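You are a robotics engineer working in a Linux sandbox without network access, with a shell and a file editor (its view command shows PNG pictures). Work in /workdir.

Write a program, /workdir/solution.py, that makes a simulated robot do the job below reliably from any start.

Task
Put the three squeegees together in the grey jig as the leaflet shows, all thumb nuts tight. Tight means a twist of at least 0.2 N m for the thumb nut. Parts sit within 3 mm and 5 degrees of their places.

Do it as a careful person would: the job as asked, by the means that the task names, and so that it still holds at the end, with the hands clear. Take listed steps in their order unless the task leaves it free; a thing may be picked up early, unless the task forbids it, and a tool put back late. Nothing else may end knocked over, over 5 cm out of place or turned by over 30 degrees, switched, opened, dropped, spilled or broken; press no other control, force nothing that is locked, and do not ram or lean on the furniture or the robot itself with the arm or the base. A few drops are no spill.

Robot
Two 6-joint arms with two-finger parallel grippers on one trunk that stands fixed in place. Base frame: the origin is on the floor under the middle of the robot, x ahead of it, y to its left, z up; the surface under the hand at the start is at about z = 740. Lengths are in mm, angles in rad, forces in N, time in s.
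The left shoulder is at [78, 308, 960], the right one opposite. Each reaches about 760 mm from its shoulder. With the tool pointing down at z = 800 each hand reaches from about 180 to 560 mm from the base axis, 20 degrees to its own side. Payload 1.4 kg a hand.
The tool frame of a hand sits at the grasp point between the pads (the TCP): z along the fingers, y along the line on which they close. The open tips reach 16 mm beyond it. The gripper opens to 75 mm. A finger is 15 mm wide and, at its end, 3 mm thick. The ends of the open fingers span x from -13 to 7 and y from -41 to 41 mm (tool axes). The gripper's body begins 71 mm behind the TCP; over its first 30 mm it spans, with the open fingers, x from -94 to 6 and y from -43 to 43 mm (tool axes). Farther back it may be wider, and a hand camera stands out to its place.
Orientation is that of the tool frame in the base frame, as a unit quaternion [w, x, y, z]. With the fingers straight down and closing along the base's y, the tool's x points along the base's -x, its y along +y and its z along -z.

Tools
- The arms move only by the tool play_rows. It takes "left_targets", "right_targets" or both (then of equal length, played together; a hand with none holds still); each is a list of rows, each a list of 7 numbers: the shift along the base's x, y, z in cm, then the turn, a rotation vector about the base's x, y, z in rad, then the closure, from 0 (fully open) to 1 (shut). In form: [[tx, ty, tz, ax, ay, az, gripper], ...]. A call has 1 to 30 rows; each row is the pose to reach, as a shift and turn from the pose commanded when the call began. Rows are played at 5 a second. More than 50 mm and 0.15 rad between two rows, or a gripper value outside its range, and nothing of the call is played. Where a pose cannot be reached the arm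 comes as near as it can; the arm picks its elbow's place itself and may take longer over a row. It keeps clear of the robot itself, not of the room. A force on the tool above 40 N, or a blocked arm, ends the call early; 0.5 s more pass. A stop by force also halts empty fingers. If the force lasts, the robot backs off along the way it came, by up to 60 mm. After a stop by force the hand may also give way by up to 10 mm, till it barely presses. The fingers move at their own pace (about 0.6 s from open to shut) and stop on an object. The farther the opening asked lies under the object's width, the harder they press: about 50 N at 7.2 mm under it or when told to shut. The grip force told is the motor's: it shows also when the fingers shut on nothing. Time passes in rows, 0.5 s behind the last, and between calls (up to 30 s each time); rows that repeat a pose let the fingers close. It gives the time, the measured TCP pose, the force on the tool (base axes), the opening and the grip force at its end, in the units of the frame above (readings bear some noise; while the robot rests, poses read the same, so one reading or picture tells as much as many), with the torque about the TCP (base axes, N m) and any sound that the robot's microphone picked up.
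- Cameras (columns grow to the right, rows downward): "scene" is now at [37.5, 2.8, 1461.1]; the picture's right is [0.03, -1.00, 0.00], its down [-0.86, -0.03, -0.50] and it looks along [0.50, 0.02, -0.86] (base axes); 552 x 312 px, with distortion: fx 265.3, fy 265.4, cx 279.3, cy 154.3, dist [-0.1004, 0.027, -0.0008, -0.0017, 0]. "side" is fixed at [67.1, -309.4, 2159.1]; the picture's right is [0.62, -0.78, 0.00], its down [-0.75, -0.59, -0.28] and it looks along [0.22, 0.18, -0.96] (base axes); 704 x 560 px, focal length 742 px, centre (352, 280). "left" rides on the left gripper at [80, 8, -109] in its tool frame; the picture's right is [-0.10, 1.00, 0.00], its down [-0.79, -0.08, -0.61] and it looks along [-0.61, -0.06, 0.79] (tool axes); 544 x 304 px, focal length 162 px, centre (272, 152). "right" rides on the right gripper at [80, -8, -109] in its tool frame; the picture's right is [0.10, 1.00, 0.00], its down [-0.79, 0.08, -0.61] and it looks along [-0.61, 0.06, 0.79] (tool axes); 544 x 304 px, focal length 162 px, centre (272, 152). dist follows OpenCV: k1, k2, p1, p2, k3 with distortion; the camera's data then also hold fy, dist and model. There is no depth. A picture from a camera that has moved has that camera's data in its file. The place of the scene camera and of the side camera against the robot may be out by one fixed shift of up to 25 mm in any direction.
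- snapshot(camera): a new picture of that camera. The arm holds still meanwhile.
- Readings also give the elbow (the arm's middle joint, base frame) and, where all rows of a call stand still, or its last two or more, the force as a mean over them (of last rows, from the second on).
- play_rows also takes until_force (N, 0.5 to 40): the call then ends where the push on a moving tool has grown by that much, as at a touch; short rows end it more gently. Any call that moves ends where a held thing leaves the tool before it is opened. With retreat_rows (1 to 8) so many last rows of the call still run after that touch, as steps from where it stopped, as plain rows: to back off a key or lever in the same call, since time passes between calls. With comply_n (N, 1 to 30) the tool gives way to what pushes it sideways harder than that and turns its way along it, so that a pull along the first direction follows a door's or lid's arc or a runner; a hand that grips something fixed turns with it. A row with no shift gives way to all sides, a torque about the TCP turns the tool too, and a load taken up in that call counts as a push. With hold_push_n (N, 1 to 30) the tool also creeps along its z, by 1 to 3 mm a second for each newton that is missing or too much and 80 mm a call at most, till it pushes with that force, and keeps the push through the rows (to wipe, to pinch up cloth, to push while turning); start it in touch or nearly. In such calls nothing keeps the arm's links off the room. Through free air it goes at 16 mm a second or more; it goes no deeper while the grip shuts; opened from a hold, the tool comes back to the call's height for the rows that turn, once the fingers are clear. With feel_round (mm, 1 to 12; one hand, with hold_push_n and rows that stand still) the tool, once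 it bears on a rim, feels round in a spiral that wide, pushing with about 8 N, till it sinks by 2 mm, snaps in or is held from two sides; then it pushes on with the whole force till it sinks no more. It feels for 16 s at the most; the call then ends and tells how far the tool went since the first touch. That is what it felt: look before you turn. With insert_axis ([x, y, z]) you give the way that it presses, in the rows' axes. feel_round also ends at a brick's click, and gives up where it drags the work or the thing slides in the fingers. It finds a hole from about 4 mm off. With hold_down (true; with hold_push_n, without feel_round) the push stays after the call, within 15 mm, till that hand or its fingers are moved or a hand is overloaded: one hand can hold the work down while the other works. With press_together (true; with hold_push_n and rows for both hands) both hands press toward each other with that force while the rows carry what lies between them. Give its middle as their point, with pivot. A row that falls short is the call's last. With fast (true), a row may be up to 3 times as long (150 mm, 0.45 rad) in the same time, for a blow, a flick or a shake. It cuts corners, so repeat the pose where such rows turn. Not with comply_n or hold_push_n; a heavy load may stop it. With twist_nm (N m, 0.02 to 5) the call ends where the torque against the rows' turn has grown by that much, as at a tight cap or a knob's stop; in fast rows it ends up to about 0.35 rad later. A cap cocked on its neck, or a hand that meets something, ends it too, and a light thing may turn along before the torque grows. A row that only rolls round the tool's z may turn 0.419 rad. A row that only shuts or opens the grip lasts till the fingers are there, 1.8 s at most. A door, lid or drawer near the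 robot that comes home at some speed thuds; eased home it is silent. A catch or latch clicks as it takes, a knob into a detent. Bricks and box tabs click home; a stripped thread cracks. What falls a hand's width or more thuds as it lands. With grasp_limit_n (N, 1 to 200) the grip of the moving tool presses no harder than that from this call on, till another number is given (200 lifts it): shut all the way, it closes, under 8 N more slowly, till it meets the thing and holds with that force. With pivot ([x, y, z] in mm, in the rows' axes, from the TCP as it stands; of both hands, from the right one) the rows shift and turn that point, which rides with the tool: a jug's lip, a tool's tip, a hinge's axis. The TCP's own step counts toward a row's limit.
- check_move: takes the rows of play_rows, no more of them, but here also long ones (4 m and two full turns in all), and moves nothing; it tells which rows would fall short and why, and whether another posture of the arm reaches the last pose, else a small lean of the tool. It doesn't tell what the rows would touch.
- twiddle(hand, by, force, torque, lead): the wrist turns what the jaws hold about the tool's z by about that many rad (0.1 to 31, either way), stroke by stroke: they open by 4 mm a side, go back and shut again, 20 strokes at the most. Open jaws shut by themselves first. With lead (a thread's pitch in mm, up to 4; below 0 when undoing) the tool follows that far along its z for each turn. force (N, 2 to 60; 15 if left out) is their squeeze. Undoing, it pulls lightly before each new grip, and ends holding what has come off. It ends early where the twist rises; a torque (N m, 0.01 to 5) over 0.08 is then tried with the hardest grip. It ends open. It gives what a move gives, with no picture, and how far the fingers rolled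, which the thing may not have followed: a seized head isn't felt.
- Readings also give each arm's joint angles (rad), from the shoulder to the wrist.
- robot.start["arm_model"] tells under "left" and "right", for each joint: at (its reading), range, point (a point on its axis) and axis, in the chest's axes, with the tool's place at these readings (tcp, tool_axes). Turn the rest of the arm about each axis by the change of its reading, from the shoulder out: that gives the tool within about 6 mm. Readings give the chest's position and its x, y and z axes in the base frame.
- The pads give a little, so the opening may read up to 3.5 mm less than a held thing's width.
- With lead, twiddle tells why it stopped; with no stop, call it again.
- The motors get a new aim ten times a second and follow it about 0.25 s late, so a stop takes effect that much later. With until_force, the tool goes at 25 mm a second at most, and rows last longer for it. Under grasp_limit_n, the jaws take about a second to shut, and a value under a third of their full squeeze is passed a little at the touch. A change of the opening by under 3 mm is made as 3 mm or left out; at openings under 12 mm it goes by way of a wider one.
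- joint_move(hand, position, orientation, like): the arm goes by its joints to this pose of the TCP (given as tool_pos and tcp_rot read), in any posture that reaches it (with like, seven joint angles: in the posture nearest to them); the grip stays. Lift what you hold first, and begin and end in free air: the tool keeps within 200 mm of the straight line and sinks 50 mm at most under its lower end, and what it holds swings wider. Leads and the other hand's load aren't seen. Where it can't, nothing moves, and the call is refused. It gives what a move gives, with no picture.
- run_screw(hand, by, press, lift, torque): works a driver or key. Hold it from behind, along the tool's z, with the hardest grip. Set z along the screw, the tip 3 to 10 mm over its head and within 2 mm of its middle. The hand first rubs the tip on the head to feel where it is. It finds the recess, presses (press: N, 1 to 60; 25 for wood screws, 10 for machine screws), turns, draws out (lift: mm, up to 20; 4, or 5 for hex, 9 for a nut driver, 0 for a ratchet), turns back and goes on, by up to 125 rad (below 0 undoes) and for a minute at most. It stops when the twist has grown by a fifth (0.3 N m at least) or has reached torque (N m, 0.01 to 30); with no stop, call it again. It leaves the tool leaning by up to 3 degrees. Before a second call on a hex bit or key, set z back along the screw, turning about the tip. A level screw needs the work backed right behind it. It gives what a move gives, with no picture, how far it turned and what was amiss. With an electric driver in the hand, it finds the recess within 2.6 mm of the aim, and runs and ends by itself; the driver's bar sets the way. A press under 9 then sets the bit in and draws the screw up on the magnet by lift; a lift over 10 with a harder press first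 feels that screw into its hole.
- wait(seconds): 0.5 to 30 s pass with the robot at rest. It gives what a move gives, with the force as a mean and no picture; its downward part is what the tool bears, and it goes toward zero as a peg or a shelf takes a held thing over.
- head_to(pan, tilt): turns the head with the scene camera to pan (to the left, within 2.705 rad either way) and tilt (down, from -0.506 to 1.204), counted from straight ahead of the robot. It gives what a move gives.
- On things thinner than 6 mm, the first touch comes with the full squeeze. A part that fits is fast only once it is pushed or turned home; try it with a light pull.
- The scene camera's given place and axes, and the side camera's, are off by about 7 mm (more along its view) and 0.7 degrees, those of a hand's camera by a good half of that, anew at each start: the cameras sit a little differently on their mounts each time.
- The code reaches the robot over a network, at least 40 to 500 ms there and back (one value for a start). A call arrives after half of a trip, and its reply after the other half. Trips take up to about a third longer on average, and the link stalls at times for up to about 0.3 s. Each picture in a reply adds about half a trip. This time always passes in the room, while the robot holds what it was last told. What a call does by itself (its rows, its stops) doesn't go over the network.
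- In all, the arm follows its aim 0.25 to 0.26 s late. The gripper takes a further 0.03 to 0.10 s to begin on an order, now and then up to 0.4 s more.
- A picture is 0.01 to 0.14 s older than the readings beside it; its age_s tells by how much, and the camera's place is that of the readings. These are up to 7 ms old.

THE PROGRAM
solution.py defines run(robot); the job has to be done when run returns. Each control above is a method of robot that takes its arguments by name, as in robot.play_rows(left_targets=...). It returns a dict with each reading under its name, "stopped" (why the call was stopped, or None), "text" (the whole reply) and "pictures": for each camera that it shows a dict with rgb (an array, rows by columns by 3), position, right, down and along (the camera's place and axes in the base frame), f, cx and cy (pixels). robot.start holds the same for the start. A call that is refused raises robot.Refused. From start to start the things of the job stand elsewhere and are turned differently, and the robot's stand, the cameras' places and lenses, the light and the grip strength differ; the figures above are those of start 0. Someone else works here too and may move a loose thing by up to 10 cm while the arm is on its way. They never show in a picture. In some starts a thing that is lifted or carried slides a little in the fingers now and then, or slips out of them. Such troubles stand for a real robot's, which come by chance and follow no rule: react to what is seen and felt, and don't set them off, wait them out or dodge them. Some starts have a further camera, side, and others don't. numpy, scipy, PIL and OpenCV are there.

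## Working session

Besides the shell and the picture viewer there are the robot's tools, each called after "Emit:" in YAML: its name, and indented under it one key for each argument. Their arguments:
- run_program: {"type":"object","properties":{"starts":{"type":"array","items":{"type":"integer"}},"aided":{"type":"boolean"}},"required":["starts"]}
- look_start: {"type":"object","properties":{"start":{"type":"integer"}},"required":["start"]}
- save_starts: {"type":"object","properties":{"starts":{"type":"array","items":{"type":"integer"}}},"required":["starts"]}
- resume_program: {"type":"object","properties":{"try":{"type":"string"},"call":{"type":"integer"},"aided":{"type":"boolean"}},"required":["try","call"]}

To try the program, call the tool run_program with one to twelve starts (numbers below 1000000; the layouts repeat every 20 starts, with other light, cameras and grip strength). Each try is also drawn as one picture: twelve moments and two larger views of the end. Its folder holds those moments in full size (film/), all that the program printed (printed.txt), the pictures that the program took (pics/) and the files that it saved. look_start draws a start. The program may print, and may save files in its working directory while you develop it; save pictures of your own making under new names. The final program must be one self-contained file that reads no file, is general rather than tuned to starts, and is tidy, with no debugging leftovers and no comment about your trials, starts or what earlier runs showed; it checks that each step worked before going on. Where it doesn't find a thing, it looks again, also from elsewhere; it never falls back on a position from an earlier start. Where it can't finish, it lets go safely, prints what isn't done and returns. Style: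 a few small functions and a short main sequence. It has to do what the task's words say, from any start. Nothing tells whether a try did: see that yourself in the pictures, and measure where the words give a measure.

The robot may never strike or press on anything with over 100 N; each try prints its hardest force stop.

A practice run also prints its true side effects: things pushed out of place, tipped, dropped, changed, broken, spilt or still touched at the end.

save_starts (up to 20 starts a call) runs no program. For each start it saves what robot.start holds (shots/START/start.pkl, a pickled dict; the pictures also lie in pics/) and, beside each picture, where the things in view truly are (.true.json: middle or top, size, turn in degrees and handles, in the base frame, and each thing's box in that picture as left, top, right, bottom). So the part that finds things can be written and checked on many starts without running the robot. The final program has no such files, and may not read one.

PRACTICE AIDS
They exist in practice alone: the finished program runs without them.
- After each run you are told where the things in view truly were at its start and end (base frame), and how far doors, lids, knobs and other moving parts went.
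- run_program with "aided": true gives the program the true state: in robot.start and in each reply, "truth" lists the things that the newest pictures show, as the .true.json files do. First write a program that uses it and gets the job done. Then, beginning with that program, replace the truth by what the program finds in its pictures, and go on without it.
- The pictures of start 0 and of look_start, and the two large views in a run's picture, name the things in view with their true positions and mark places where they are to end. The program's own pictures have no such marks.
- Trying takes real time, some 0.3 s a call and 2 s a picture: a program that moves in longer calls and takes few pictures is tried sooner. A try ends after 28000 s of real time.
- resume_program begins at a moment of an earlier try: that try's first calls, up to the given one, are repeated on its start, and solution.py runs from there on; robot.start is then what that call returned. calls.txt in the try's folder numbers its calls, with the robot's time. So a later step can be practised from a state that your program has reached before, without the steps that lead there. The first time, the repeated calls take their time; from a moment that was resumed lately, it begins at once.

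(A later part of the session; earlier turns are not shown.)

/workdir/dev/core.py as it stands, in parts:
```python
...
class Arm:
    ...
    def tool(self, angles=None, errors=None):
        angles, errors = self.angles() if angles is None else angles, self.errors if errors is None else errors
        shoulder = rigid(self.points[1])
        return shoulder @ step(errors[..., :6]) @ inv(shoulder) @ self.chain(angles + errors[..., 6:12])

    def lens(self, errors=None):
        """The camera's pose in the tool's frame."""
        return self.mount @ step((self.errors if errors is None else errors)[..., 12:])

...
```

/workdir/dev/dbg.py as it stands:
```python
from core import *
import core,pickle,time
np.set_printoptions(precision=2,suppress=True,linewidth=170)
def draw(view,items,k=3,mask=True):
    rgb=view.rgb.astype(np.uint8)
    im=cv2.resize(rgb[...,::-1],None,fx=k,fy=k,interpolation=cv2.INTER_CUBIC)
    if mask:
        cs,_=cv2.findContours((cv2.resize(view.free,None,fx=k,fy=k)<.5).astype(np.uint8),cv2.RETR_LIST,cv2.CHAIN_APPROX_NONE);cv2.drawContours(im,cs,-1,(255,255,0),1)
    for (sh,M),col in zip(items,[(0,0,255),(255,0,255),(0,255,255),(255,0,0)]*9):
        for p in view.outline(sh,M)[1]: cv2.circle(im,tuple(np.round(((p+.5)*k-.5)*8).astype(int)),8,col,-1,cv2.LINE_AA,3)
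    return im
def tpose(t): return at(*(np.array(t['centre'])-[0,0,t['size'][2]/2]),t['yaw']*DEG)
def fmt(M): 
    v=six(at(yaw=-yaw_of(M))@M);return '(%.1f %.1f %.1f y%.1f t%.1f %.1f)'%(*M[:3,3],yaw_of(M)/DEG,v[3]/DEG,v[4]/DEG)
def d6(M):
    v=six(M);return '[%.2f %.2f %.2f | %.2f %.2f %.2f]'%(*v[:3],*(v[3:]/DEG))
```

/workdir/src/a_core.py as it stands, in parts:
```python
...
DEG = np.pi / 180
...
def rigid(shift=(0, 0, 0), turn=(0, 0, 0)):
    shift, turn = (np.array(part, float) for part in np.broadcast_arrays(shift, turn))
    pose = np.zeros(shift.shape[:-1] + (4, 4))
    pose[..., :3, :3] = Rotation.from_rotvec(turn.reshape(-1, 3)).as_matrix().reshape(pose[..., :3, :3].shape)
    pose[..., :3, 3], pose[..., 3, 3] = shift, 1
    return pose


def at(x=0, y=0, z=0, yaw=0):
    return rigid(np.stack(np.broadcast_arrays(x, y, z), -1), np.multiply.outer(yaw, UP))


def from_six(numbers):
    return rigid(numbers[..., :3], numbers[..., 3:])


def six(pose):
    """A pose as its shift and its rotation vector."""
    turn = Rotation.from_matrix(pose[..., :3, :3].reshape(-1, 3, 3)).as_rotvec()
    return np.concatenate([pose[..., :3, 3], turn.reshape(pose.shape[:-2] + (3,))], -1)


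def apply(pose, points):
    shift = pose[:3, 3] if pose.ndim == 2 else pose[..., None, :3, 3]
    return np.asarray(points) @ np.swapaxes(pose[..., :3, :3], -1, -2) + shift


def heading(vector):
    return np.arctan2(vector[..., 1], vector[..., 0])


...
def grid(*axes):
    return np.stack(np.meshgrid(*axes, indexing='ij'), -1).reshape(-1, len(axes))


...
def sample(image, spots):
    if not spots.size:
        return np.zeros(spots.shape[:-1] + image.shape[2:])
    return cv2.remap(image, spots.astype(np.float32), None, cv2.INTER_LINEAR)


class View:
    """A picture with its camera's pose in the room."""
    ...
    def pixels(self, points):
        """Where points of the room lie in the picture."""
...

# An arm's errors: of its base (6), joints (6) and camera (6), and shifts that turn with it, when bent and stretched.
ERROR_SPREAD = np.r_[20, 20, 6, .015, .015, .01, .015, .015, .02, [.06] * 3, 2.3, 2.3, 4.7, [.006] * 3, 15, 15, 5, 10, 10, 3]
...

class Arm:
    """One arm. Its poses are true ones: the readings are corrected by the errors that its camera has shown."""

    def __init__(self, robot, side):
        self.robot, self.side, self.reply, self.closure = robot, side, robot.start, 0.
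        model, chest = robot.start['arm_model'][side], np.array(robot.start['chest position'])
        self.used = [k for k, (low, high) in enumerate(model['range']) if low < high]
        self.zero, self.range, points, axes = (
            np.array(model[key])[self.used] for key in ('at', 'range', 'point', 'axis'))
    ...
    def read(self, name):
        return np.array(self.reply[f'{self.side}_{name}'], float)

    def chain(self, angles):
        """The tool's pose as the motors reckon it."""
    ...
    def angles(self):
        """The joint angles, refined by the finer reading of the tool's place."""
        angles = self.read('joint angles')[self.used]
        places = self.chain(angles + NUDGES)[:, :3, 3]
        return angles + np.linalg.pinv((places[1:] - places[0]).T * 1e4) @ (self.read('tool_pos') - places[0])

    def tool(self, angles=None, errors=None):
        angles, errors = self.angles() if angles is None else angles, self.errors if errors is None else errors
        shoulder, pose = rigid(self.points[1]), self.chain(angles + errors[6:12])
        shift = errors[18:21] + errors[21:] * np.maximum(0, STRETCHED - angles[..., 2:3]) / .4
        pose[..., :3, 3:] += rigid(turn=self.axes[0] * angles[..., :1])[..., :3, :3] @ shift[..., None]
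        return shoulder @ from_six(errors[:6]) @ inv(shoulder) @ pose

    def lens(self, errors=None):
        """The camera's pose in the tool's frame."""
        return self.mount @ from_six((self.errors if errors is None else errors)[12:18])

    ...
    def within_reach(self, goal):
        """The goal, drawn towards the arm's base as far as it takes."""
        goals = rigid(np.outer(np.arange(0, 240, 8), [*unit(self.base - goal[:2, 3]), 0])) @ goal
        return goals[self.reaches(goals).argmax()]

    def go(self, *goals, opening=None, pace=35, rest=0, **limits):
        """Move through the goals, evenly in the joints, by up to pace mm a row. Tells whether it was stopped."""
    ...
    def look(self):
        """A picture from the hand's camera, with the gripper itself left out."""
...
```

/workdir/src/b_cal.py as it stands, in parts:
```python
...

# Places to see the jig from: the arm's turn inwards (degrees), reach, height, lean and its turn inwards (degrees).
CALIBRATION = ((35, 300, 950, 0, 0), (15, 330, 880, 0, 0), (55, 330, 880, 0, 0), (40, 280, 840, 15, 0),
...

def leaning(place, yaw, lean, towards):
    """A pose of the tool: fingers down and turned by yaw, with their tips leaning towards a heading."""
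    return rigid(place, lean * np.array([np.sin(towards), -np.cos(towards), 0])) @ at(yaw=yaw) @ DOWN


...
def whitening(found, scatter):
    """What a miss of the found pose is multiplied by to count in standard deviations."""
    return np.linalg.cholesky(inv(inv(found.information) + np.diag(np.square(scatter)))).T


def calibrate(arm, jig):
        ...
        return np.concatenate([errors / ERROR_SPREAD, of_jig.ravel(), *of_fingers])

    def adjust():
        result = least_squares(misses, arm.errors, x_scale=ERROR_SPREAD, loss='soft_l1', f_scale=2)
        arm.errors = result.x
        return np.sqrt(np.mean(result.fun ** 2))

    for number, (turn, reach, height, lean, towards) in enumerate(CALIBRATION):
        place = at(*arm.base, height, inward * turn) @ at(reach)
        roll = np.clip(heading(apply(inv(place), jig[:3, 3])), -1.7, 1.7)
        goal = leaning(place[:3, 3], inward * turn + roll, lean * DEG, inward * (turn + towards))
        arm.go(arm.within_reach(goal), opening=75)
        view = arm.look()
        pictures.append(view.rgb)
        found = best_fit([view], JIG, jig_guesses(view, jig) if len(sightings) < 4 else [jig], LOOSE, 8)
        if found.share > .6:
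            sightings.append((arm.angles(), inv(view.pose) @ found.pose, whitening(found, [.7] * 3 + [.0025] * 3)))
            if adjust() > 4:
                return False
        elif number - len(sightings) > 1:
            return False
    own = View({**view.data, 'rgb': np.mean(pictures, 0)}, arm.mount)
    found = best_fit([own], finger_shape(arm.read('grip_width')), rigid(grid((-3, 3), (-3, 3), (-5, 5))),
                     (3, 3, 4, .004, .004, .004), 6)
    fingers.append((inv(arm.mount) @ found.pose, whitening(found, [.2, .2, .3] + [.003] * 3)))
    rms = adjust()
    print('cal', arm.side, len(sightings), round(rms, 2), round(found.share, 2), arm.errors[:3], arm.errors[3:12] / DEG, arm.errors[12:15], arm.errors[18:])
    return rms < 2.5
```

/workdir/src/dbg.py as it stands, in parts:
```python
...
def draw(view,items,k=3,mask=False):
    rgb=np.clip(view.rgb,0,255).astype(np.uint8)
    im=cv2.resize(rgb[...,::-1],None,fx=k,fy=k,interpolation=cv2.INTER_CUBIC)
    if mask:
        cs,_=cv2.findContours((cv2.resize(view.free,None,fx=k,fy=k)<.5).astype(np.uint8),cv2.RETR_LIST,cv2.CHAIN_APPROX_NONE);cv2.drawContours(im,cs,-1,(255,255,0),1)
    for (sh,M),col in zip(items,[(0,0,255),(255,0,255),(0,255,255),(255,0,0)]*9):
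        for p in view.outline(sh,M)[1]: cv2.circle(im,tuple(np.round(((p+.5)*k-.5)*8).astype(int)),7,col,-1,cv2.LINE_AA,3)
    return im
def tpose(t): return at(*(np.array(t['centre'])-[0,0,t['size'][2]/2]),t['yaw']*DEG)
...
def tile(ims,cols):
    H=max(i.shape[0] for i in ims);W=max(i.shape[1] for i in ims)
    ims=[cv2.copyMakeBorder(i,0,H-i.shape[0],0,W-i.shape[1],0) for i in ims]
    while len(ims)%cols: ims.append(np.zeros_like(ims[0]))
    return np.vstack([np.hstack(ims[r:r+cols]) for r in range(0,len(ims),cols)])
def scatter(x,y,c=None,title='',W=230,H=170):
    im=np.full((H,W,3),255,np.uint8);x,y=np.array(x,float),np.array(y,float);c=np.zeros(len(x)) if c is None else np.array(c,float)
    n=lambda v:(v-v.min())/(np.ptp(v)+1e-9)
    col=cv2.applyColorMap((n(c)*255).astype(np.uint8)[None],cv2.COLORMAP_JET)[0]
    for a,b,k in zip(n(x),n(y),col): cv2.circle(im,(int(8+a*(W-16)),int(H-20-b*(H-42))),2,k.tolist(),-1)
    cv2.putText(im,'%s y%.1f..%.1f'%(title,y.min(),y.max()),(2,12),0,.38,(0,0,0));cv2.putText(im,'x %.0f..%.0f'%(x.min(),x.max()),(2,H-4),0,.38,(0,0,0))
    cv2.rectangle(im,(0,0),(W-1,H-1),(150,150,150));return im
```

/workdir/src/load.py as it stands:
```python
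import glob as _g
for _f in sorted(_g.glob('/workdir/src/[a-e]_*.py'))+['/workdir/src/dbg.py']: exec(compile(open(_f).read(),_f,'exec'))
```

Emit:
run_program:
  starts: [23,35]
  aided: true

```text
start 23: the program ran to its end; ended at 250 s after 168 calls; force stops 0; side effects: none; picture: runs/023_start23/film.png
truly, at the start (base frame, mm): squeegee jig middle [500.0, 100.0, 752.0], turned -90.0 degrees; long squeegee handle middle [662.0, 469.0, 766.0], turned -90.0 degrees; orange squeegee rubber middle [633.0, -184.0, 760.0], turned -91.0 degrees; long clamp bar middle [431.0, -179.0, 759.0], turned -91.0 degrees; medium squeegee handle middle [542.0, 388.0, 766.0], turned -91.0 degrees; green squeegee rubber middle [565.0, -183.0, 760.0], turned -91.0 degrees; medium clamp bar middle [381.0, -178.0, 759.0], turned -91.0 degrees; short squeegee handle middle [455.0, 389.0, 766.0], turned -91.0 degrees; blue squeegee rubber middle [497.0, -181.0, 760.0], turned -91.0 degrees; short clamp bar middle [331.0, -177.0, 759.0], turned -91.0 degrees; thumb nut middle [307.0, 465.0, 753.0], turned -91.0 degrees; thumb nut middle [421.0, 287.0, 757.0], turned -28.0 degrees; thumb nut middle [584.0, 520.0, 752.0], turned -178.0 degrees; thumb nut middle [505.0, 511.0, 757.0], turned -25.0 degrees; thumb nut middle [421.0, 511.0, 757.0], turned 80.0 degrees; thumb nut middle [336.0, 332.0, 757.0], turned -81.0 degrees
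truly, at the end (base frame, mm): squeegee jig middle [500.0, 100.0, 752.0], turned -90.0 degrees; long squeegee handle middle [662.0, 469.0, 766.0], turned -90.0 degrees; orange squeegee rubber middle [633.0, -184.0, 760.0], turned -91.0 degrees; long clamp bar middle [431.0, -179.0, 759.0], turned -91.0 degrees; medium squeegee handle middle [542.0, 388.0, 766.0], turned -91.0 degrees; green squeegee rubber middle [565.0, -183.0, 760.0], turned -91.0 degrees; medium clamp bar middle [381.0, -178.0, 759.0], turned -91.0 degrees; short squeegee handle middle [455.0, 389.0, 766.0], turned -91.0 degrees; blue squeegee rubber middle [497.0, -181.0, 760.0], turned -91.0 degrees; short clamp bar middle [331.0, -177.0, 759.0], turned -91.0 degrees; thumb nut middle [307.0, 465.0, 753.0], turned -91.0 degrees; thumb nut middle [421.0, 287.0, 757.0], turned -28.0 degrees; thumb nut middle [584.0, 520.0, 752.0], turned -178.0 degrees; thumb nut middle [505.0, 511.0, 757.0], turned -25.0 degrees; thumb nut middle [421.0, 511.0, 757.0], turned 80.0 degrees; thumb nut middle [336.0, 332.0, 757.0], turned -81.0 degrees
cal left 13 0.8 1.0 [-11.06  -1.24   1.7 ] [ 0.26  0.25 -0.12  0.26  0.01 -0.15 -3.59  1.32 -1.02] [ 1.11 -1.16  0.65] [-4.55 -1.42  1.17 -2.7  -3.51 -0.02]
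True
24 test rms [1.45 1.46 0.65 0.27 0.46 0.2 ] max [3.06 4.24 1.26 0.75 1.56 0.53]
cal right 13 3.06 1.0 [25.16  1.66  0.53] [-1.12  0.2  -0.13 -0.29  0.33 -0.04  4.96 -0.29 -1.04] [-1.49 -3.54  6.14] [ -3.48   3.61   0.37 -27.62  12.98  -1.86]
False
19 test rms [2.92 3.35 2.03 0.7  0.54 1.38] max [11.68 11.83  5.1   2.6   1.7   5.81]

start 35: the program ran to its end; ended at 229 s after 168 calls; force stops 0; side effects: none; picture: runs/023_start35/film.png
truly, at the start (base frame, mm): squeegee jig middle [500.0, 0.0, 752.0], turned -90.0 degrees; long squeegee handle middle [636.0, 373.0, 766.0], turned -103.0 degrees; orange squeegee rubber middle [629.0, -309.0, 760.0], turned -91.0 degrees; long clamp bar middle [426.0, -307.0, 759.0], turned -91.0 degrees; medium squeegee handle middle [534.0, 291.0, 766.0], turned -94.0 degrees; green squeegee rubber middle [561.0, -308.0, 760.0], turned -91.0 degrees; medium clamp bar middle [376.0, -306.0, 759.0], turned -91.0 degrees; short squeegee handle middle [447.0, 297.0, 766.0], turned -94.0 degrees; blue squeegee rubber middle [493.0, -307.0, 760.0], turned -91.0 degrees; short clamp bar middle [326.0, -306.0, 759.0], turned -91.0 degrees; thumb nut middle [446.0, 377.0, 757.0], turned -164.0 degrees; thumb nut middle [346.0, 416.0, 757.0], turned -84.0 degrees; thumb nut middle [312.0, 214.0, 757.0], turned 20.0 degrees; thumb nut middle [645.0, 180.0, 757.0], turned 141.0 degrees; thumb nut middle [379.0, 168.0, 752.0], turned -33.0 degrees; thumb nut middle [595.0, 148.0, 753.0], turned -5.0 degrees
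truly, at the end (base frame, mm): squeegee jig middle [500.0, 0.0, 752.0], turned -90.0 degrees; long squeegee handle middle [636.0, 373.0, 766.0], turned -103.0 degrees; orange squeegee rubber middle [629.0, -309.0, 760.0], turned -91.0 degrees; long clamp bar middle [426.0, -307.0, 759.0], turned -91.0 degrees; medium squeegee handle middle [534.0, 291.0, 766.0], turned -94.0 degrees; green squeegee rubber middle [561.0, -308.0, 760.0], turned -91.0 degrees; medium clamp bar middle [376.0, -306.0, 759.0], turned -91.0 degrees; short squeegee handle middle [447.0, 297.0, 766.0], turned -94.0 degrees; blue squeegee rubber middle [493.0, -307.0, 760.0], turned -91.0 degrees; short clamp bar middle [326.0, -306.0, 759.0], turned -91.0 degrees; thumb nut middle [446.0, 377.0, 757.0], turned -164.0 degrees; thumb nut middle [346.0, 416.0, 757.0], turned -84.0 degrees; thumb nut middle [312.0, 214.0, 757.0], turned 20.0 degrees; thumb nut middle [645.0, 180.0, 757.0], turned 141.0 degrees; thumb nut middle [379.0, 168.0, 752.0], turned -33.0 degrees; thumb nut middle [595.0, 148.0, 753.0], turned -5.0 degrees
cal left 14 0.86 1.0 [ 7.71 -3.29  1.03] [ 0.47  0.01  0.02 -0.05  0.19  0.05  1.57  0.75 -0.67] [ 4.17 -1.73 -4.75] [-1.42 -0.46  0.72 -0.7   0.71  0.44]
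True
22 test rms [1.25 1.47 1.24 0.42 0.73 0.4 ] max [3.44 3.08 3.28 1.13 2.24 1.15]
cal right 14 0.92 1.0 [-10.69  -7.07   2.04] [-0.66  0.29 -0.18 -0.42  0.29 -0.68 -2.93 -2.94  2.33] [ 4.75 -0.52  6.04] [-3.66  1.22  1.4   8.48  5.79 -2.06]
True
22 test rms [1.76 1.28 1.44 0.57 0.68 0.37] max [5.91 2.79 4.05 2.25 2.48 1.09]
```

```bash
cd /workdir; cat > tmp/t_res4.py <<'E'
exec(open('/workdir/src/load.py').read())
ims=[]
for st,side in((23,'right'),(35,'right'),(23,'left')):
    d=pickle.load(open(f'/workdir/runs/023_start{st}/res.pkl','rb'))[side]
    class R: start=d['start']
    a=Arm(R,side);jig=d['jig'];O=[o for o in d['out'] if o['share']>.75]
    if side=='right':O+=pickle.load(open(f'/workdir/runs/022_start{st}/res.pkl','rb'))['out']
    q=np.array([o['q'] for o in O]);seen=np.array([o['seen'] for o in O]);S=np.array([o['scale'] for o in O]);dq=q-np.array([o['before'] for o in O])
    H=rigid(turn=a.axes[0]*q[:,:1])[:,:3,:3]
    def model(p,kind,raw=False):
        e=np.r_[p[:18],np.zeros(6)];x=p[18:];qq=q.copy()
        qq[:,0]+=x[0]*.002*np.sign(dq[:,0])
        P=a.tool(qq,e);ramp=np.maximum(0,(55+5*x[1]*('k' in kind))*DEG-q[:,2])/.4
        if 's' in kind: ramp=np.minimum(ramp,1+x[2]*.3)
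        if 'f' in kind: P[:,:3,3]-=e[:3]*(.7+.3*x[3])*ramp[:,None]
        if 'v' in kind: P[:,:3,3]+=(H@x[4:7]*10)*ramp[:,None]
        if 'o' in kind: P[:,:3,3]+=(H@x[7:10]*10)
        if 'w' in kind: P[:,:3,3]+=(x[13:16]*10)*ramp[:,None]
        E=six(inv(P@a.lens(e)@seen)@jig)
        return (P[:,:3,3]-(jig@inv(seen)@inv(a.lens(e)))[:,:3,3]) if raw else (S@E[...,None])[...,0]
    for kind in('','ov','f','fk','fks','w','wk','wks','wo','wv','wvoks'):
        r=least_squares(lambda p:np.r_[p[:18]/ERROR_SPREAD[:18],p[18:],model(p,kind).ravel()],np.zeros(37),x_scale=np.r_[ERROR_SPREAD[:18],np.ones(19)],loss='soft_l1',f_scale=2);p=r.x
        print(st,side,kind,'rms %.2f'%np.sqrt(np.mean(model(p,kind)**2)),p[:3].round(0),(p[3:12]/DEG).round(1),p[12:15].round(1),p[18:][abs(p[18:])>1e-3].round(1))
        if kind=='wks':
            p2=p.copy();p2[31:34]=0;E=model(p2,kind,True);ims+=[scatter(q[:,2]/DEG,E[:,k],q[:,0],f'{st} {"xyz"[k]} q3') for k in range(3)]+[scatter(q[:,0]/DEG,model(p,kind,True)[:,k],q[:,2],f'res {"xyz"[k]} q1') for k in range(3)]
cv2.imwrite('/workdir/tmp/m.png',tile(ims,6))
E
python3 tmp/t_res4.py
```

```text
23 right  rms 3.30 [ 10.  -1. -13.] [-0.9  0.  -0.1 -0.1  1.6 -5.2  8.9 -0.6 -0.9] [-1.3 -2.7  6.6] [-1.4]
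23 right ov rms 1.66 [23.  4. -2.] [-0.7 -0.1  0.   0.   1.2 -2.5  6.8 -0.5 -0.7] [-0.8 -2.   5.2] [-0.8 -0.5  1.2 -0.1 -0.9 -0.5 -0.5]
23 right f rms 1.68 [20. -3.  1.] [-0.4 -0.4 -0.2  0.1  1.5 -0.6  5.2 -0.5 -0.8] [-0.9 -2.8  7.2] [-1.  -0.1]
23 right fk rms 1.68 [20. -3.  1.] [-0.4 -0.4 -0.2  0.1  1.5 -0.6  5.1 -0.5 -0.8] [-0.9 -2.7  7. ] [-1.   0.4 -0.3]
23 right fks rms 1.68 [20. -3.  1.] [-0.4 -0.4 -0.1  0.   1.5 -0.6  5.2 -0.5 -0.8] [-0.9 -2.7  7.1] [-1.  -0.1  0.4 -0.1]
23 right w rms 1.67 [20. -3. -5.] [-0.3 -0.5 -0.  -0.1  1.2 -1.2  6.1 -0.5 -0.9] [-1.  -2.5  6.6] [-1.  -1.3  0.3 -0.1]
23 right wk rms 1.67 [21. -2. -5.] [-0.3 -0.5 -0.1 -0.1  1.2 -1.1  6.1 -0.5 -0.9] [-1.  -2.4  6.5] [-1.   0.4 -1.2  0.2 -0.1]
23 right wks rms 1.68 [21. -2. -5.] [-0.3 -0.5 -0.  -0.1  1.2 -1.   6.  -0.5 -0.9] [-1.  -2.4  6.4] [-1.   0.3  0.7 -1.2  0.2 -0.1]
23 right wo rms 1.55 [25.  4. -2.] [-0.7 -0.1 -0.  -0.   1.2 -2.5  6.9 -0.5 -0.7] [-1.  -2.4  6. ] [-0.9 -1.  -0.3 -0.5 -1.2  0.4 -0.1]
23 right wv rms 1.49 [21. -2. -4.] [-0.5 -0.4 -0.  -0.1  1.1 -0.7  5.6 -0.6 -0.9] [-1.1 -1.8  5.3] [-0.8 -1.8 -1.3 -0.1 -1.1  2.4 -0.1]
23 right wvoks rms 1.43 [25.  1. -1.] [-0.7 -0.1 -0.  -0.1  1.1 -1.6  6.1 -0.5 -0.8] [-1.1 -1.9  5.1] [-0.8 -0.2  0.6 -1.6 -1.3 -0.  -0.7  0.  -0.4 -1.3  2.4 -0. ]
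35 right  rms 1.69 [-12.  -8.  11.] [-0.6  0.1 -0.1 -0.2  0.6  1.5 -5.3 -3.   2.7] [4.7 1.1 4.7] [-0.6]
35 right ov rms 1.03 [-8. -7.  0.] [-0.7  0.2 -0.1 -0.2  0.3 -0.7 -2.9 -3.   2.6] [4.7 1.4 4.3] [-0.8  0.8  0.5 -0.3 -0.7  0.1  0. ]
35 right f rms 1.29 [-12. -12.   6.] [-0.6 -0.   0.1 -0.1  0.5  0.1 -3.8 -3.   3. ] [4.8 0.6 5.7] [-0.7 -0.9]
35 right fk rms 1.28 [-11. -12.   6.] [-0.6 -0.   0.1 -0.1  0.5  0.3 -3.9 -3.   3. ] [4.9 0.8 5.4] [-0.7 -0.7 -0.5]
35 right fks rms 1.28 [-11. -12.   6.] [-0.6 -0.   0.1 -0.1  0.5  0.3 -3.9 -3.   3. ] [4.9 0.8 5.4] [-0.7 -0.7  0.5 -0.5]
35 right w rms 1.06 [-13. -10.   0.] [-0.4 -0.2 -0.1 -0.3  0.4 -0.2 -3.  -3.1  2.6] [4.6 1.2 5. ] [-0.8  0.3  0.8 -0.4]
35 right wk rms 1.05 [-13.  -9.   1.] [-0.5 -0.2 -0.1 -0.3  0.4 -0.  -3.3 -3.1  2.6] [4.6 1.3 4.9] [-0.8 -0.5  0.3  0.9 -0.4]
35 right wks rms 1.05 [-13.  -9.   1.] [-0.5 -0.2 -0.1 -0.3  0.4 -0.1 -3.3 -3.1  2.6] [4.6 1.2 4.9] [-0.8 -0.5  0.7  0.3  0.9 -0.4]
35 right wo rms 1.00 [-8. -7. -0.] [-0.7  0.2 -0.1 -0.3  0.3 -0.8 -2.9 -3.   2.6] [4.6 1.5 4.1] [-0.7 -0.7  0.1 -0.   0.4  0.9 -0.3]
35 right wv rms 1.04 [-13.  -9.  -0.] [-0.5 -0.2 -0.1 -0.3  0.4 -0.3 -3.1 -3.1  2.6] [4.6 1.4 4.5] [-0.8 -1.   0.3 -0.2  1.3  1.2 -0.2]
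35 right wvoks rms 0.99 [-9. -7.  0.] [-0.7  0.2 -0.1 -0.3  0.4 -0.6 -3.1 -3.   2.6] [4.6 1.7 3.8] [-0.7 -0.4  0.7 -0.8  0.2 -0.2 -0.6  0.1  0.   1.1  1.2 -0.2]
23 left  rms 1.08 [-14.  -0.   3.] [ 0.1 -0.4 -0.2  0.4  0.4  0.8 -4.4  1.3 -0.9] [ 1.6  1.6 -0.6] [-0.4]
23 left ov rms 0.96 [-12.  -2.   0.] [ 0.1 -0.4 -0.2  0.4  0.5  0.1 -3.9  1.3 -0.9] [ 1.6  1.9 -1.9] [-0.2  0.2  0.6 -0.2 -0.3  0.   0. ]
23 left f rms 1.07 [-15.  -0.   2.] [ 0.1 -0.4 -0.2  0.4  0.4  0.5 -4.2  1.2 -0.9] [ 1.6  1.6 -0.4] [-0.4 -1.5]
23 left fk rms 1.06 [-15.  -0.   3.] [ 0.1 -0.4 -0.2  0.4  0.4  0.6 -4.2  1.2 -0.9] [ 1.5  1.6 -0.4] [-0.4 -0.9 -0.3]
23 left fks rms 1.06 [-15.  -0.   3.] [ 0.1 -0.4 -0.2  0.4  0.4  0.6 -4.2  1.2 -0.9] [ 1.5  1.6 -0.4] [-0.4 -0.9 -0.3]
23 left w rms 1.00 [-14.  -1.   2.] [ 0.1 -0.4 -0.2  0.4  0.3  0.7 -4.2  1.3 -0.9] [ 1.5  1.8 -1.1] [-0.3  0.2  0.6 -0.3]
23 left wk rms 0.99 [-14.  -1.   2.] [ 0.1 -0.4 -0.2  0.4  0.3  0.7 -4.2  1.3 -0.9] [ 1.5  1.8 -1. ] [-0.3 -0.4  0.3  0.8 -0.3]
23 left wks rms 0.99 [-14.  -1.   2.] [ 0.1 -0.4 -0.2  0.4  0.3  0.7 -4.2  1.3 -0.9] [ 1.5  1.8 -1. ] [-0.3 -0.4  0.3  0.8 -0.3]
23 left wo rms 0.98 [-12.  -2.   0.] [ 0.1 -0.4 -0.2  0.4  0.4  0.3 -4.   1.3 -0.9] [ 1.6  1.8 -1.9] [-0.2 -0.3  0.   0.   0.3  0.6 -0.2]
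23 left wv rms 0.96 [-14.  -1.   2.] [ 0.1 -0.4 -0.2  0.4  0.3  0.7 -4.2  1.3 -0.9] [ 1.6  1.8 -0.8] [-0.2  0.8  0.8 -0.1 -0.8  0.3 -0.1]
23 left wvoks rms 0.93 [-12.  -2.   0.] [ 0.1 -0.3 -0.2  0.4  0.4  0.2 -3.9  1.3 -0.9] [ 1.6  1.8 -1.6] [-0.1 -0.1  1.1  0.7 -0.1 -0.3  0.   0.  -0.9  0.4 -0.1]
```

View /workdir/tmp/m.png

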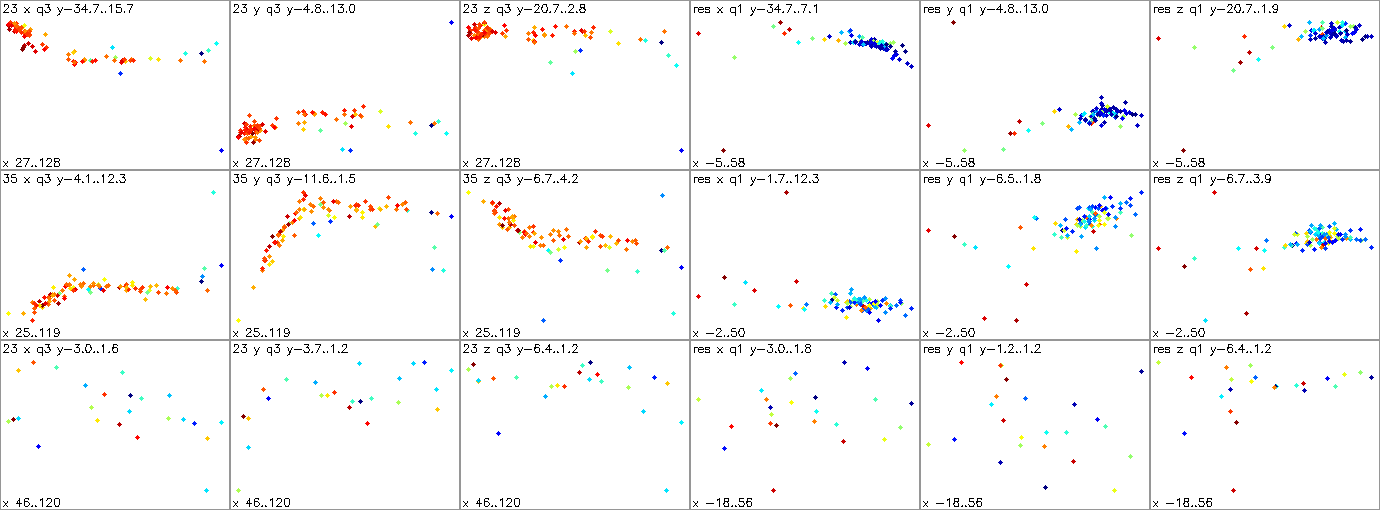

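```bash
cd /workdir; python3 - <<'E'
t=open('src/a_core.py').read()
a=t.index("# An arm's errors");b=t.index("class Arm:")
t=t[:a]+'''# An arm's errors: of its base (6), its joints (6) and its camera (6), and the shift that stretching adds (3).
ERROR_SPREAD = np.r_[25, 25, 6, .015, .015, .01, .015, .015, .02, [.06] * 3, 2.3, 2.3, 4.7, [.006] * 3, 10, 10, 3]


def stretch(angles):
    """0 while the elbow is well bent, growing to about 1 as it straightens and the readings stray."""
    return np.maximum(0, .96 - angles[..., 2]) / .4


'''+t[b:]
a=t.index("        shoulder, pose = rigid");b=t.index("    def lens(")
t=t[:a]+'''        shoulder = rigid(self.points[1])
        pose = shoulder @ from_six(errors[:6]) @ inv(shoulder) @ self.chain(angles + errors[6:12])
        pose[..., :3, 3] += stretch(angles)[..., None] * errors[18:]
        return pose

'''+t[b:]
open('src/a_core.py','w').write(t)
s=open('src/b_cal.py').read()
a=s.index('# Places to see the jig');b=s.index('def leaning')
s=s[:a]+'''# Places to see the jig from: the arm's turn past it (degrees), reach, height, lean and its turn inwards (degrees).
CALIBRATION = ((0, 300, 950, 0, 0), (-20, 330, 880, 0, 0), (18, 330, 880, 0, 0), (5, 280, 840, 15, 0),
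               (20, 400, 850, 15, -90), (15, 480, 850, 10, 0), (8, 420, 830, 0, 0), (0, 510, 840, 25, 0),
               (-12, 400, 830, 20, 90), (-15, 510, 840, 0, 0), (-28, 560, 850, 20, 0), (-40, 460, 880, 0, 0),
               (-32, 400, 870, 15, 90), (-35, 300, 860, 10, 90), (-5, 360, 830, 10, 180))


'''+s[b:]
a=s.index("        place = at(*arm.base, height, inward");b=s.index("        view = arm.look()")
s=s[:a]+'''        outward = heading(jig[:2, 3] - arm.base) + inward * turn
        place = at(*arm.base, height, outward) @ at(reach)
        roll = np.clip(heading(apply(inv(place), jig[:3, 3])), -1.7, 1.7)
        arm.go(arm.within_reach(leaning(place[:3, 3], outward + roll, lean * DEG, outward + inward * towards)), opening=75)
'''+s[b:]
s=s.replace("""        if found.share > .6:
            sightings.append((arm.angles(), inv(view.pose) @ found.pose, whitening(found, [.7] * 3 + [.0025] * 3)))
""","""        if found.share > .7:
            scatter = [.8 + 3 * stretch(arm.angles())] * 3 + [.0025] * 3
            sightings.append((arm.angles(), inv(view.pose) @ found.pose, whitening(found, scatter)))
""").replace("number - len(sightings) > 1:","number - len(sightings) > 2:")
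open('src/b_cal.py','w').write(s)
E
cat > tmp/sv.py <<'E'
exec(open('/workdir/src/load.py').read())
def unpack(p):
    v=View(p['data'],p['pose']);v.free=p['free'].astype(np.float32);return v
def load(st):
    d=pickle.load(open(f'/workdir/runs/021_start{st}/survey.pkl','rb'))
    for k in('scene','left','right'): d[k]=[unpack(p) for p in d[k]]
    J=tpose([t for t in d['truth'] if 'jig' in t['name']][0]);d['W']=d['jig']@inv(J);return d
STARTS=(20,22,23,25,27,29,31,35)
E
cat > tmp/t_sv.py <<'E'
exec(open('/workdir/tmp/sv.py').read())
ims=[]
for st in(29,31):
    d=load(st);ims+=[draw(v,[],1,True) for v in (d['scene'][0],d['left'][0],d['left'][1])]
ims+=[draw(v,[],1,True) for v in (d['scene'][1],d['left'][3],d['right'][3])]
cv2.imwrite('/workdir/tmp/m.png',tile(ims,3))
E
python3 tmp/t_sv.py
```

```text
(no output)
```

View /workdir/tmp/m.png

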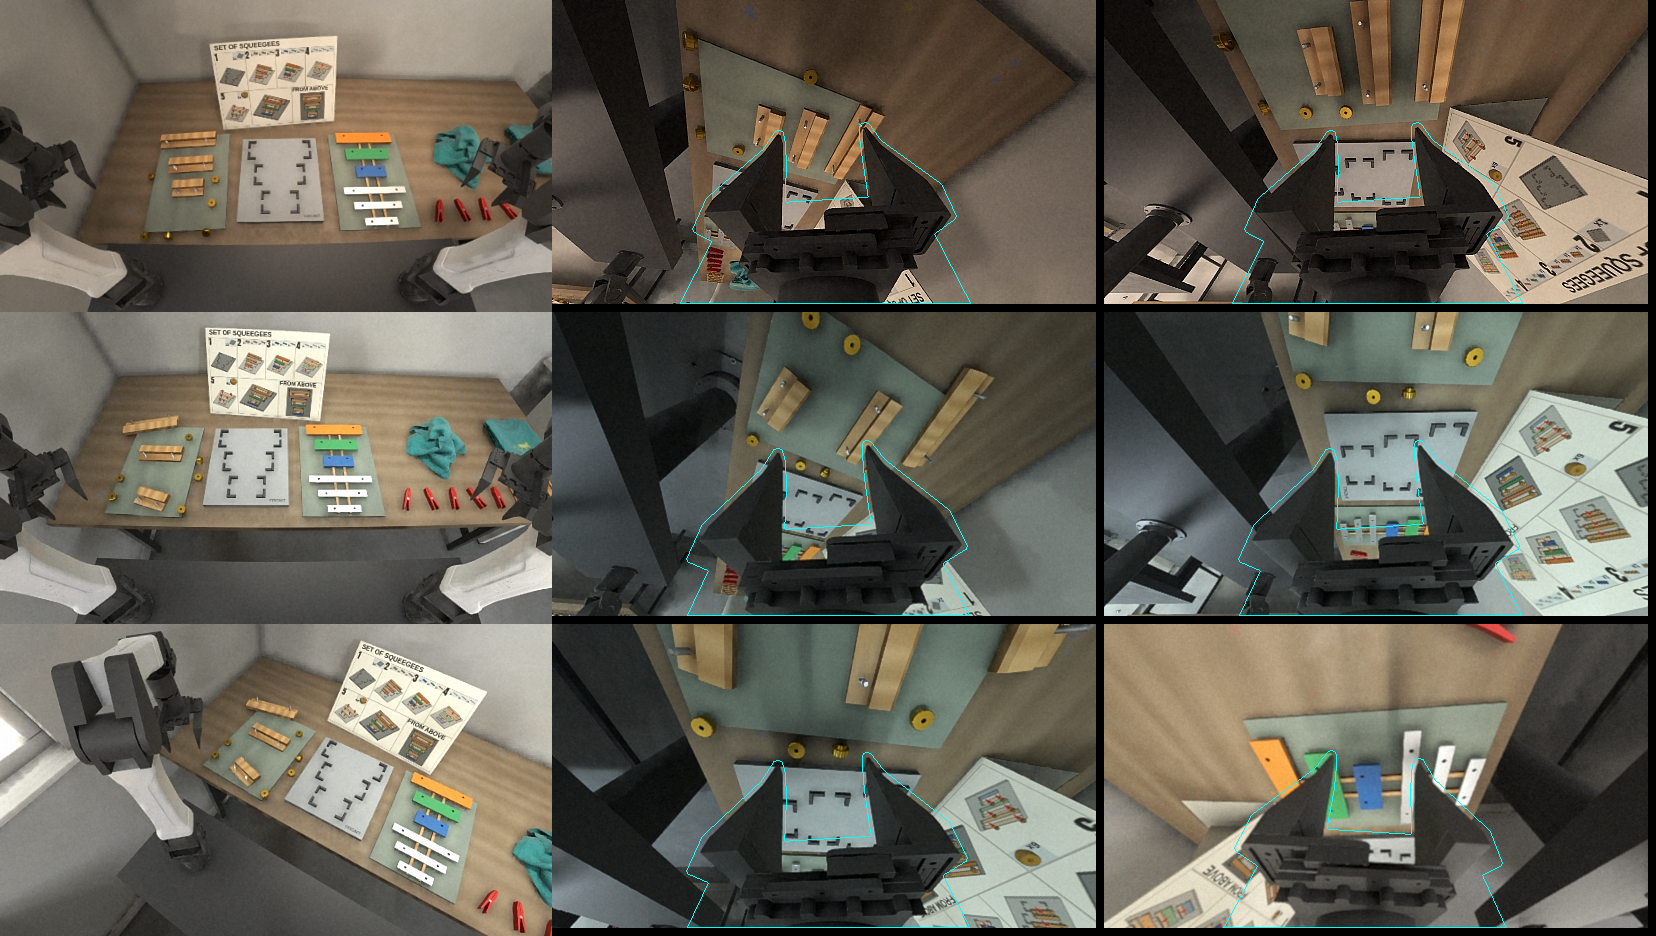

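```bash
cd /workdir; cat > tmp/t_col.py <<'E'
exec(open('/workdir/tmp/sv.py').read())
from collections import defaultdict
C=defaultdict(list)
for st in STARTS:
    d=load(st)
    for cam,vs in(('scene',d['scene'][:1]),('hand',d['left']),('hand',d['right'])):
        def col(v,P):
            sp=v.pixels(P)[None];ok=sample(v.free,sp)[0]>.99
            return np.log(sample(v.rgb,sp)[0][ok]+8)
        pl=apply(d['jig'],grid(np.linspace(-120,120,13),np.linspace(-140,140,15),[16]))
        W=[np.median(c,0) for c in(col(v,pl) for v in vs) if len(c)>20];w=np.mean(W,0)
        print(st,cam,np.exp(w).round(),[round(float(np.exp(x[1]))) for x in W])
        for v in vs:
            for t in d['truth']:
                n=t['name'].split()[0 if 'rubber' in t['name'] else -1];s=t['size'];M=d['W']@tpose(t)
                if n=='jig':continue
                P=apply(M,grid(np.linspace(-.35,.35,7)*s[0],np.linspace(-.25,.25,5)*s[1],[min(s[2],14)]))
                if norm(P[0]-v.pose[:3,3])>(450 if cam=='hand' else 2000):continue
                c=col(v,P)
                if len(c)>20:C[n,cam].append(np.median(c,0)-w)
            y0=[t for t in d['truth'] if 'short clamp' in t['name']][0]
            for n,P in(('mat',apply(d['W']@tpose(y0),grid([-90,-80,80,90],[0,10,20],[-8]))),('table',apply(d['jig'],grid([-150,150],np.linspace(-120,120,9),[0])))):
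                c=col(v,P)
                if len(c)>8 and norm(P[0]-v.pose[:3,3])<(450 if cam=='hand' else 2000):C[n,cam].append(np.median(c,0)-w)
for k in sorted(C):
    c=np.array(C[k]);f=np.c_[c[:,0]-c[:,1],c[:,2]-c[:,1],c[:,1]];print(k,len(c),np.median(f,0),np.percentile(f,5,0),np.percentile(f,95,0))
E
python3 tmp/t_col.py
```

```text
20 scene [181. 169. 154.] [169]
20 hand [160. 154. 139.] [153, 155]
20 hand [156. 148. 134.] [158, 140, 152, 144]
22 scene [152. 150. 146.] [150]
22 hand [170. 166. 162.] [159, 180, 153, 174]
22 hand [164. 152. 144.] [158, 147]
23 scene [200. 194. 188.] [194]
23 hand [160. 159. 157.] [154, 156, 174, 154]
23 hand [188. 182. 170.] [173, 191]
25 scene [181. 174. 165.] [174]
25 hand [216. 218. 210.] [248, 208, 203, 214]
25 hand [200. 196. 187.] [209, 184]
27 scene [158. 138. 123.] [138]
27 hand [171. 166. 156.] [168, 167, 164, 163]
27 hand [157. 156. 148.] [158, 160, 150]
29 scene [184. 174. 161.] [174]
29 hand [156. 144. 133.] [139, 156, 138]
29 hand [147. 144. 139.] [153, 146, 128, 151]
31 scene [200. 203. 197.] [203]
31 hand [158. 174. 175.] [167, 180, 183, 167]
31 hand [189. 190. 183.] [200, 182]
35 scene [185. 178. 155.] [178]
35 hand [165. 158. 146.] [155, 162]
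35 hand [181. 179. 170.] [182, 168, 184, 181]
('bar', 'hand') 67 [0.   0.01 0.24] [-0.02 -0.01 -0.08] [0.02 0.03 0.41]
('bar', 'scene') 24 [-0.01  0.02  0.34] [-0.05 -0.01  0.26] [0.02 0.04 0.53]
('blue', 'hand') 21 [-0.35  0.37 -0.29] [-0.5   0.18 -0.44] [-0.08  0.43  0.11]
('blue', 'scene') 8 [-0.42  0.4  -0.3 ] [-0.45  0.38 -0.32] [-0.37  0.42 -0.28]
('green', 'hand') 19 [-0.58 -0.41  0.06] [-0.65 -0.45 -0.12] [-0.41 -0.32  0.16]
('green', 'scene') 8 [-0.62 -0.43  0.02] [-0.63 -0.45 -0.01] [-0.6  -0.42  0.03]
('handle', 'hand') 42 [ 0.23 -0.34 -0.29] [ 0.2  -0.38 -0.51] [ 0.25 -0.29 -0.08]
('handle', 'scene') 24 [ 0.24 -0.38 -0.29] [ 0.21 -0.41 -0.46] [ 0.28 -0.32 -0.17]
('mat', 'hand') 9 [-0.05 -0.09 -0.17] [-0.05 -0.1  -0.26] [-0.04 -0.08 -0.1 ]
('mat', 'scene') 8 [-0.04 -0.09 -0.13] [-0.05 -0.1  -0.17] [-0.04 -0.08 -0.1 ]
('nut', 'hand') 97 [ 0.24 -0.93 -0.35] [ 0.15 -1.04 -1.01] [ 0.29 -0.73  0.18]
('nut', 'scene') 48 [ 0.22 -0.75 -0.6 ] [ 0.14 -0.86 -0.87] [ 0.25 -0.62 -0.25]
('orange', 'hand') 17 [ 0.43 -0.77 -0.05] [ 0.27 -0.9  -0.14] [ 0.49 -0.56  0.02]
('orange', 'scene') 8 [ 0.44 -0.85 -0.1 ] [ 0.36 -0.91 -0.13] [ 0.48 -0.73 -0.08]
('table', 'hand') 17 [ 0.14 -0.18 -0.36] [ 0.08 -0.2  -0.62] [ 0.16 -0.11 -0.26]
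('table', 'scene') 8 [ 0.15 -0.19 -0.37] [ 0.14 -0.2  -0.44] [ 0.16 -0.17 -0.35]
```

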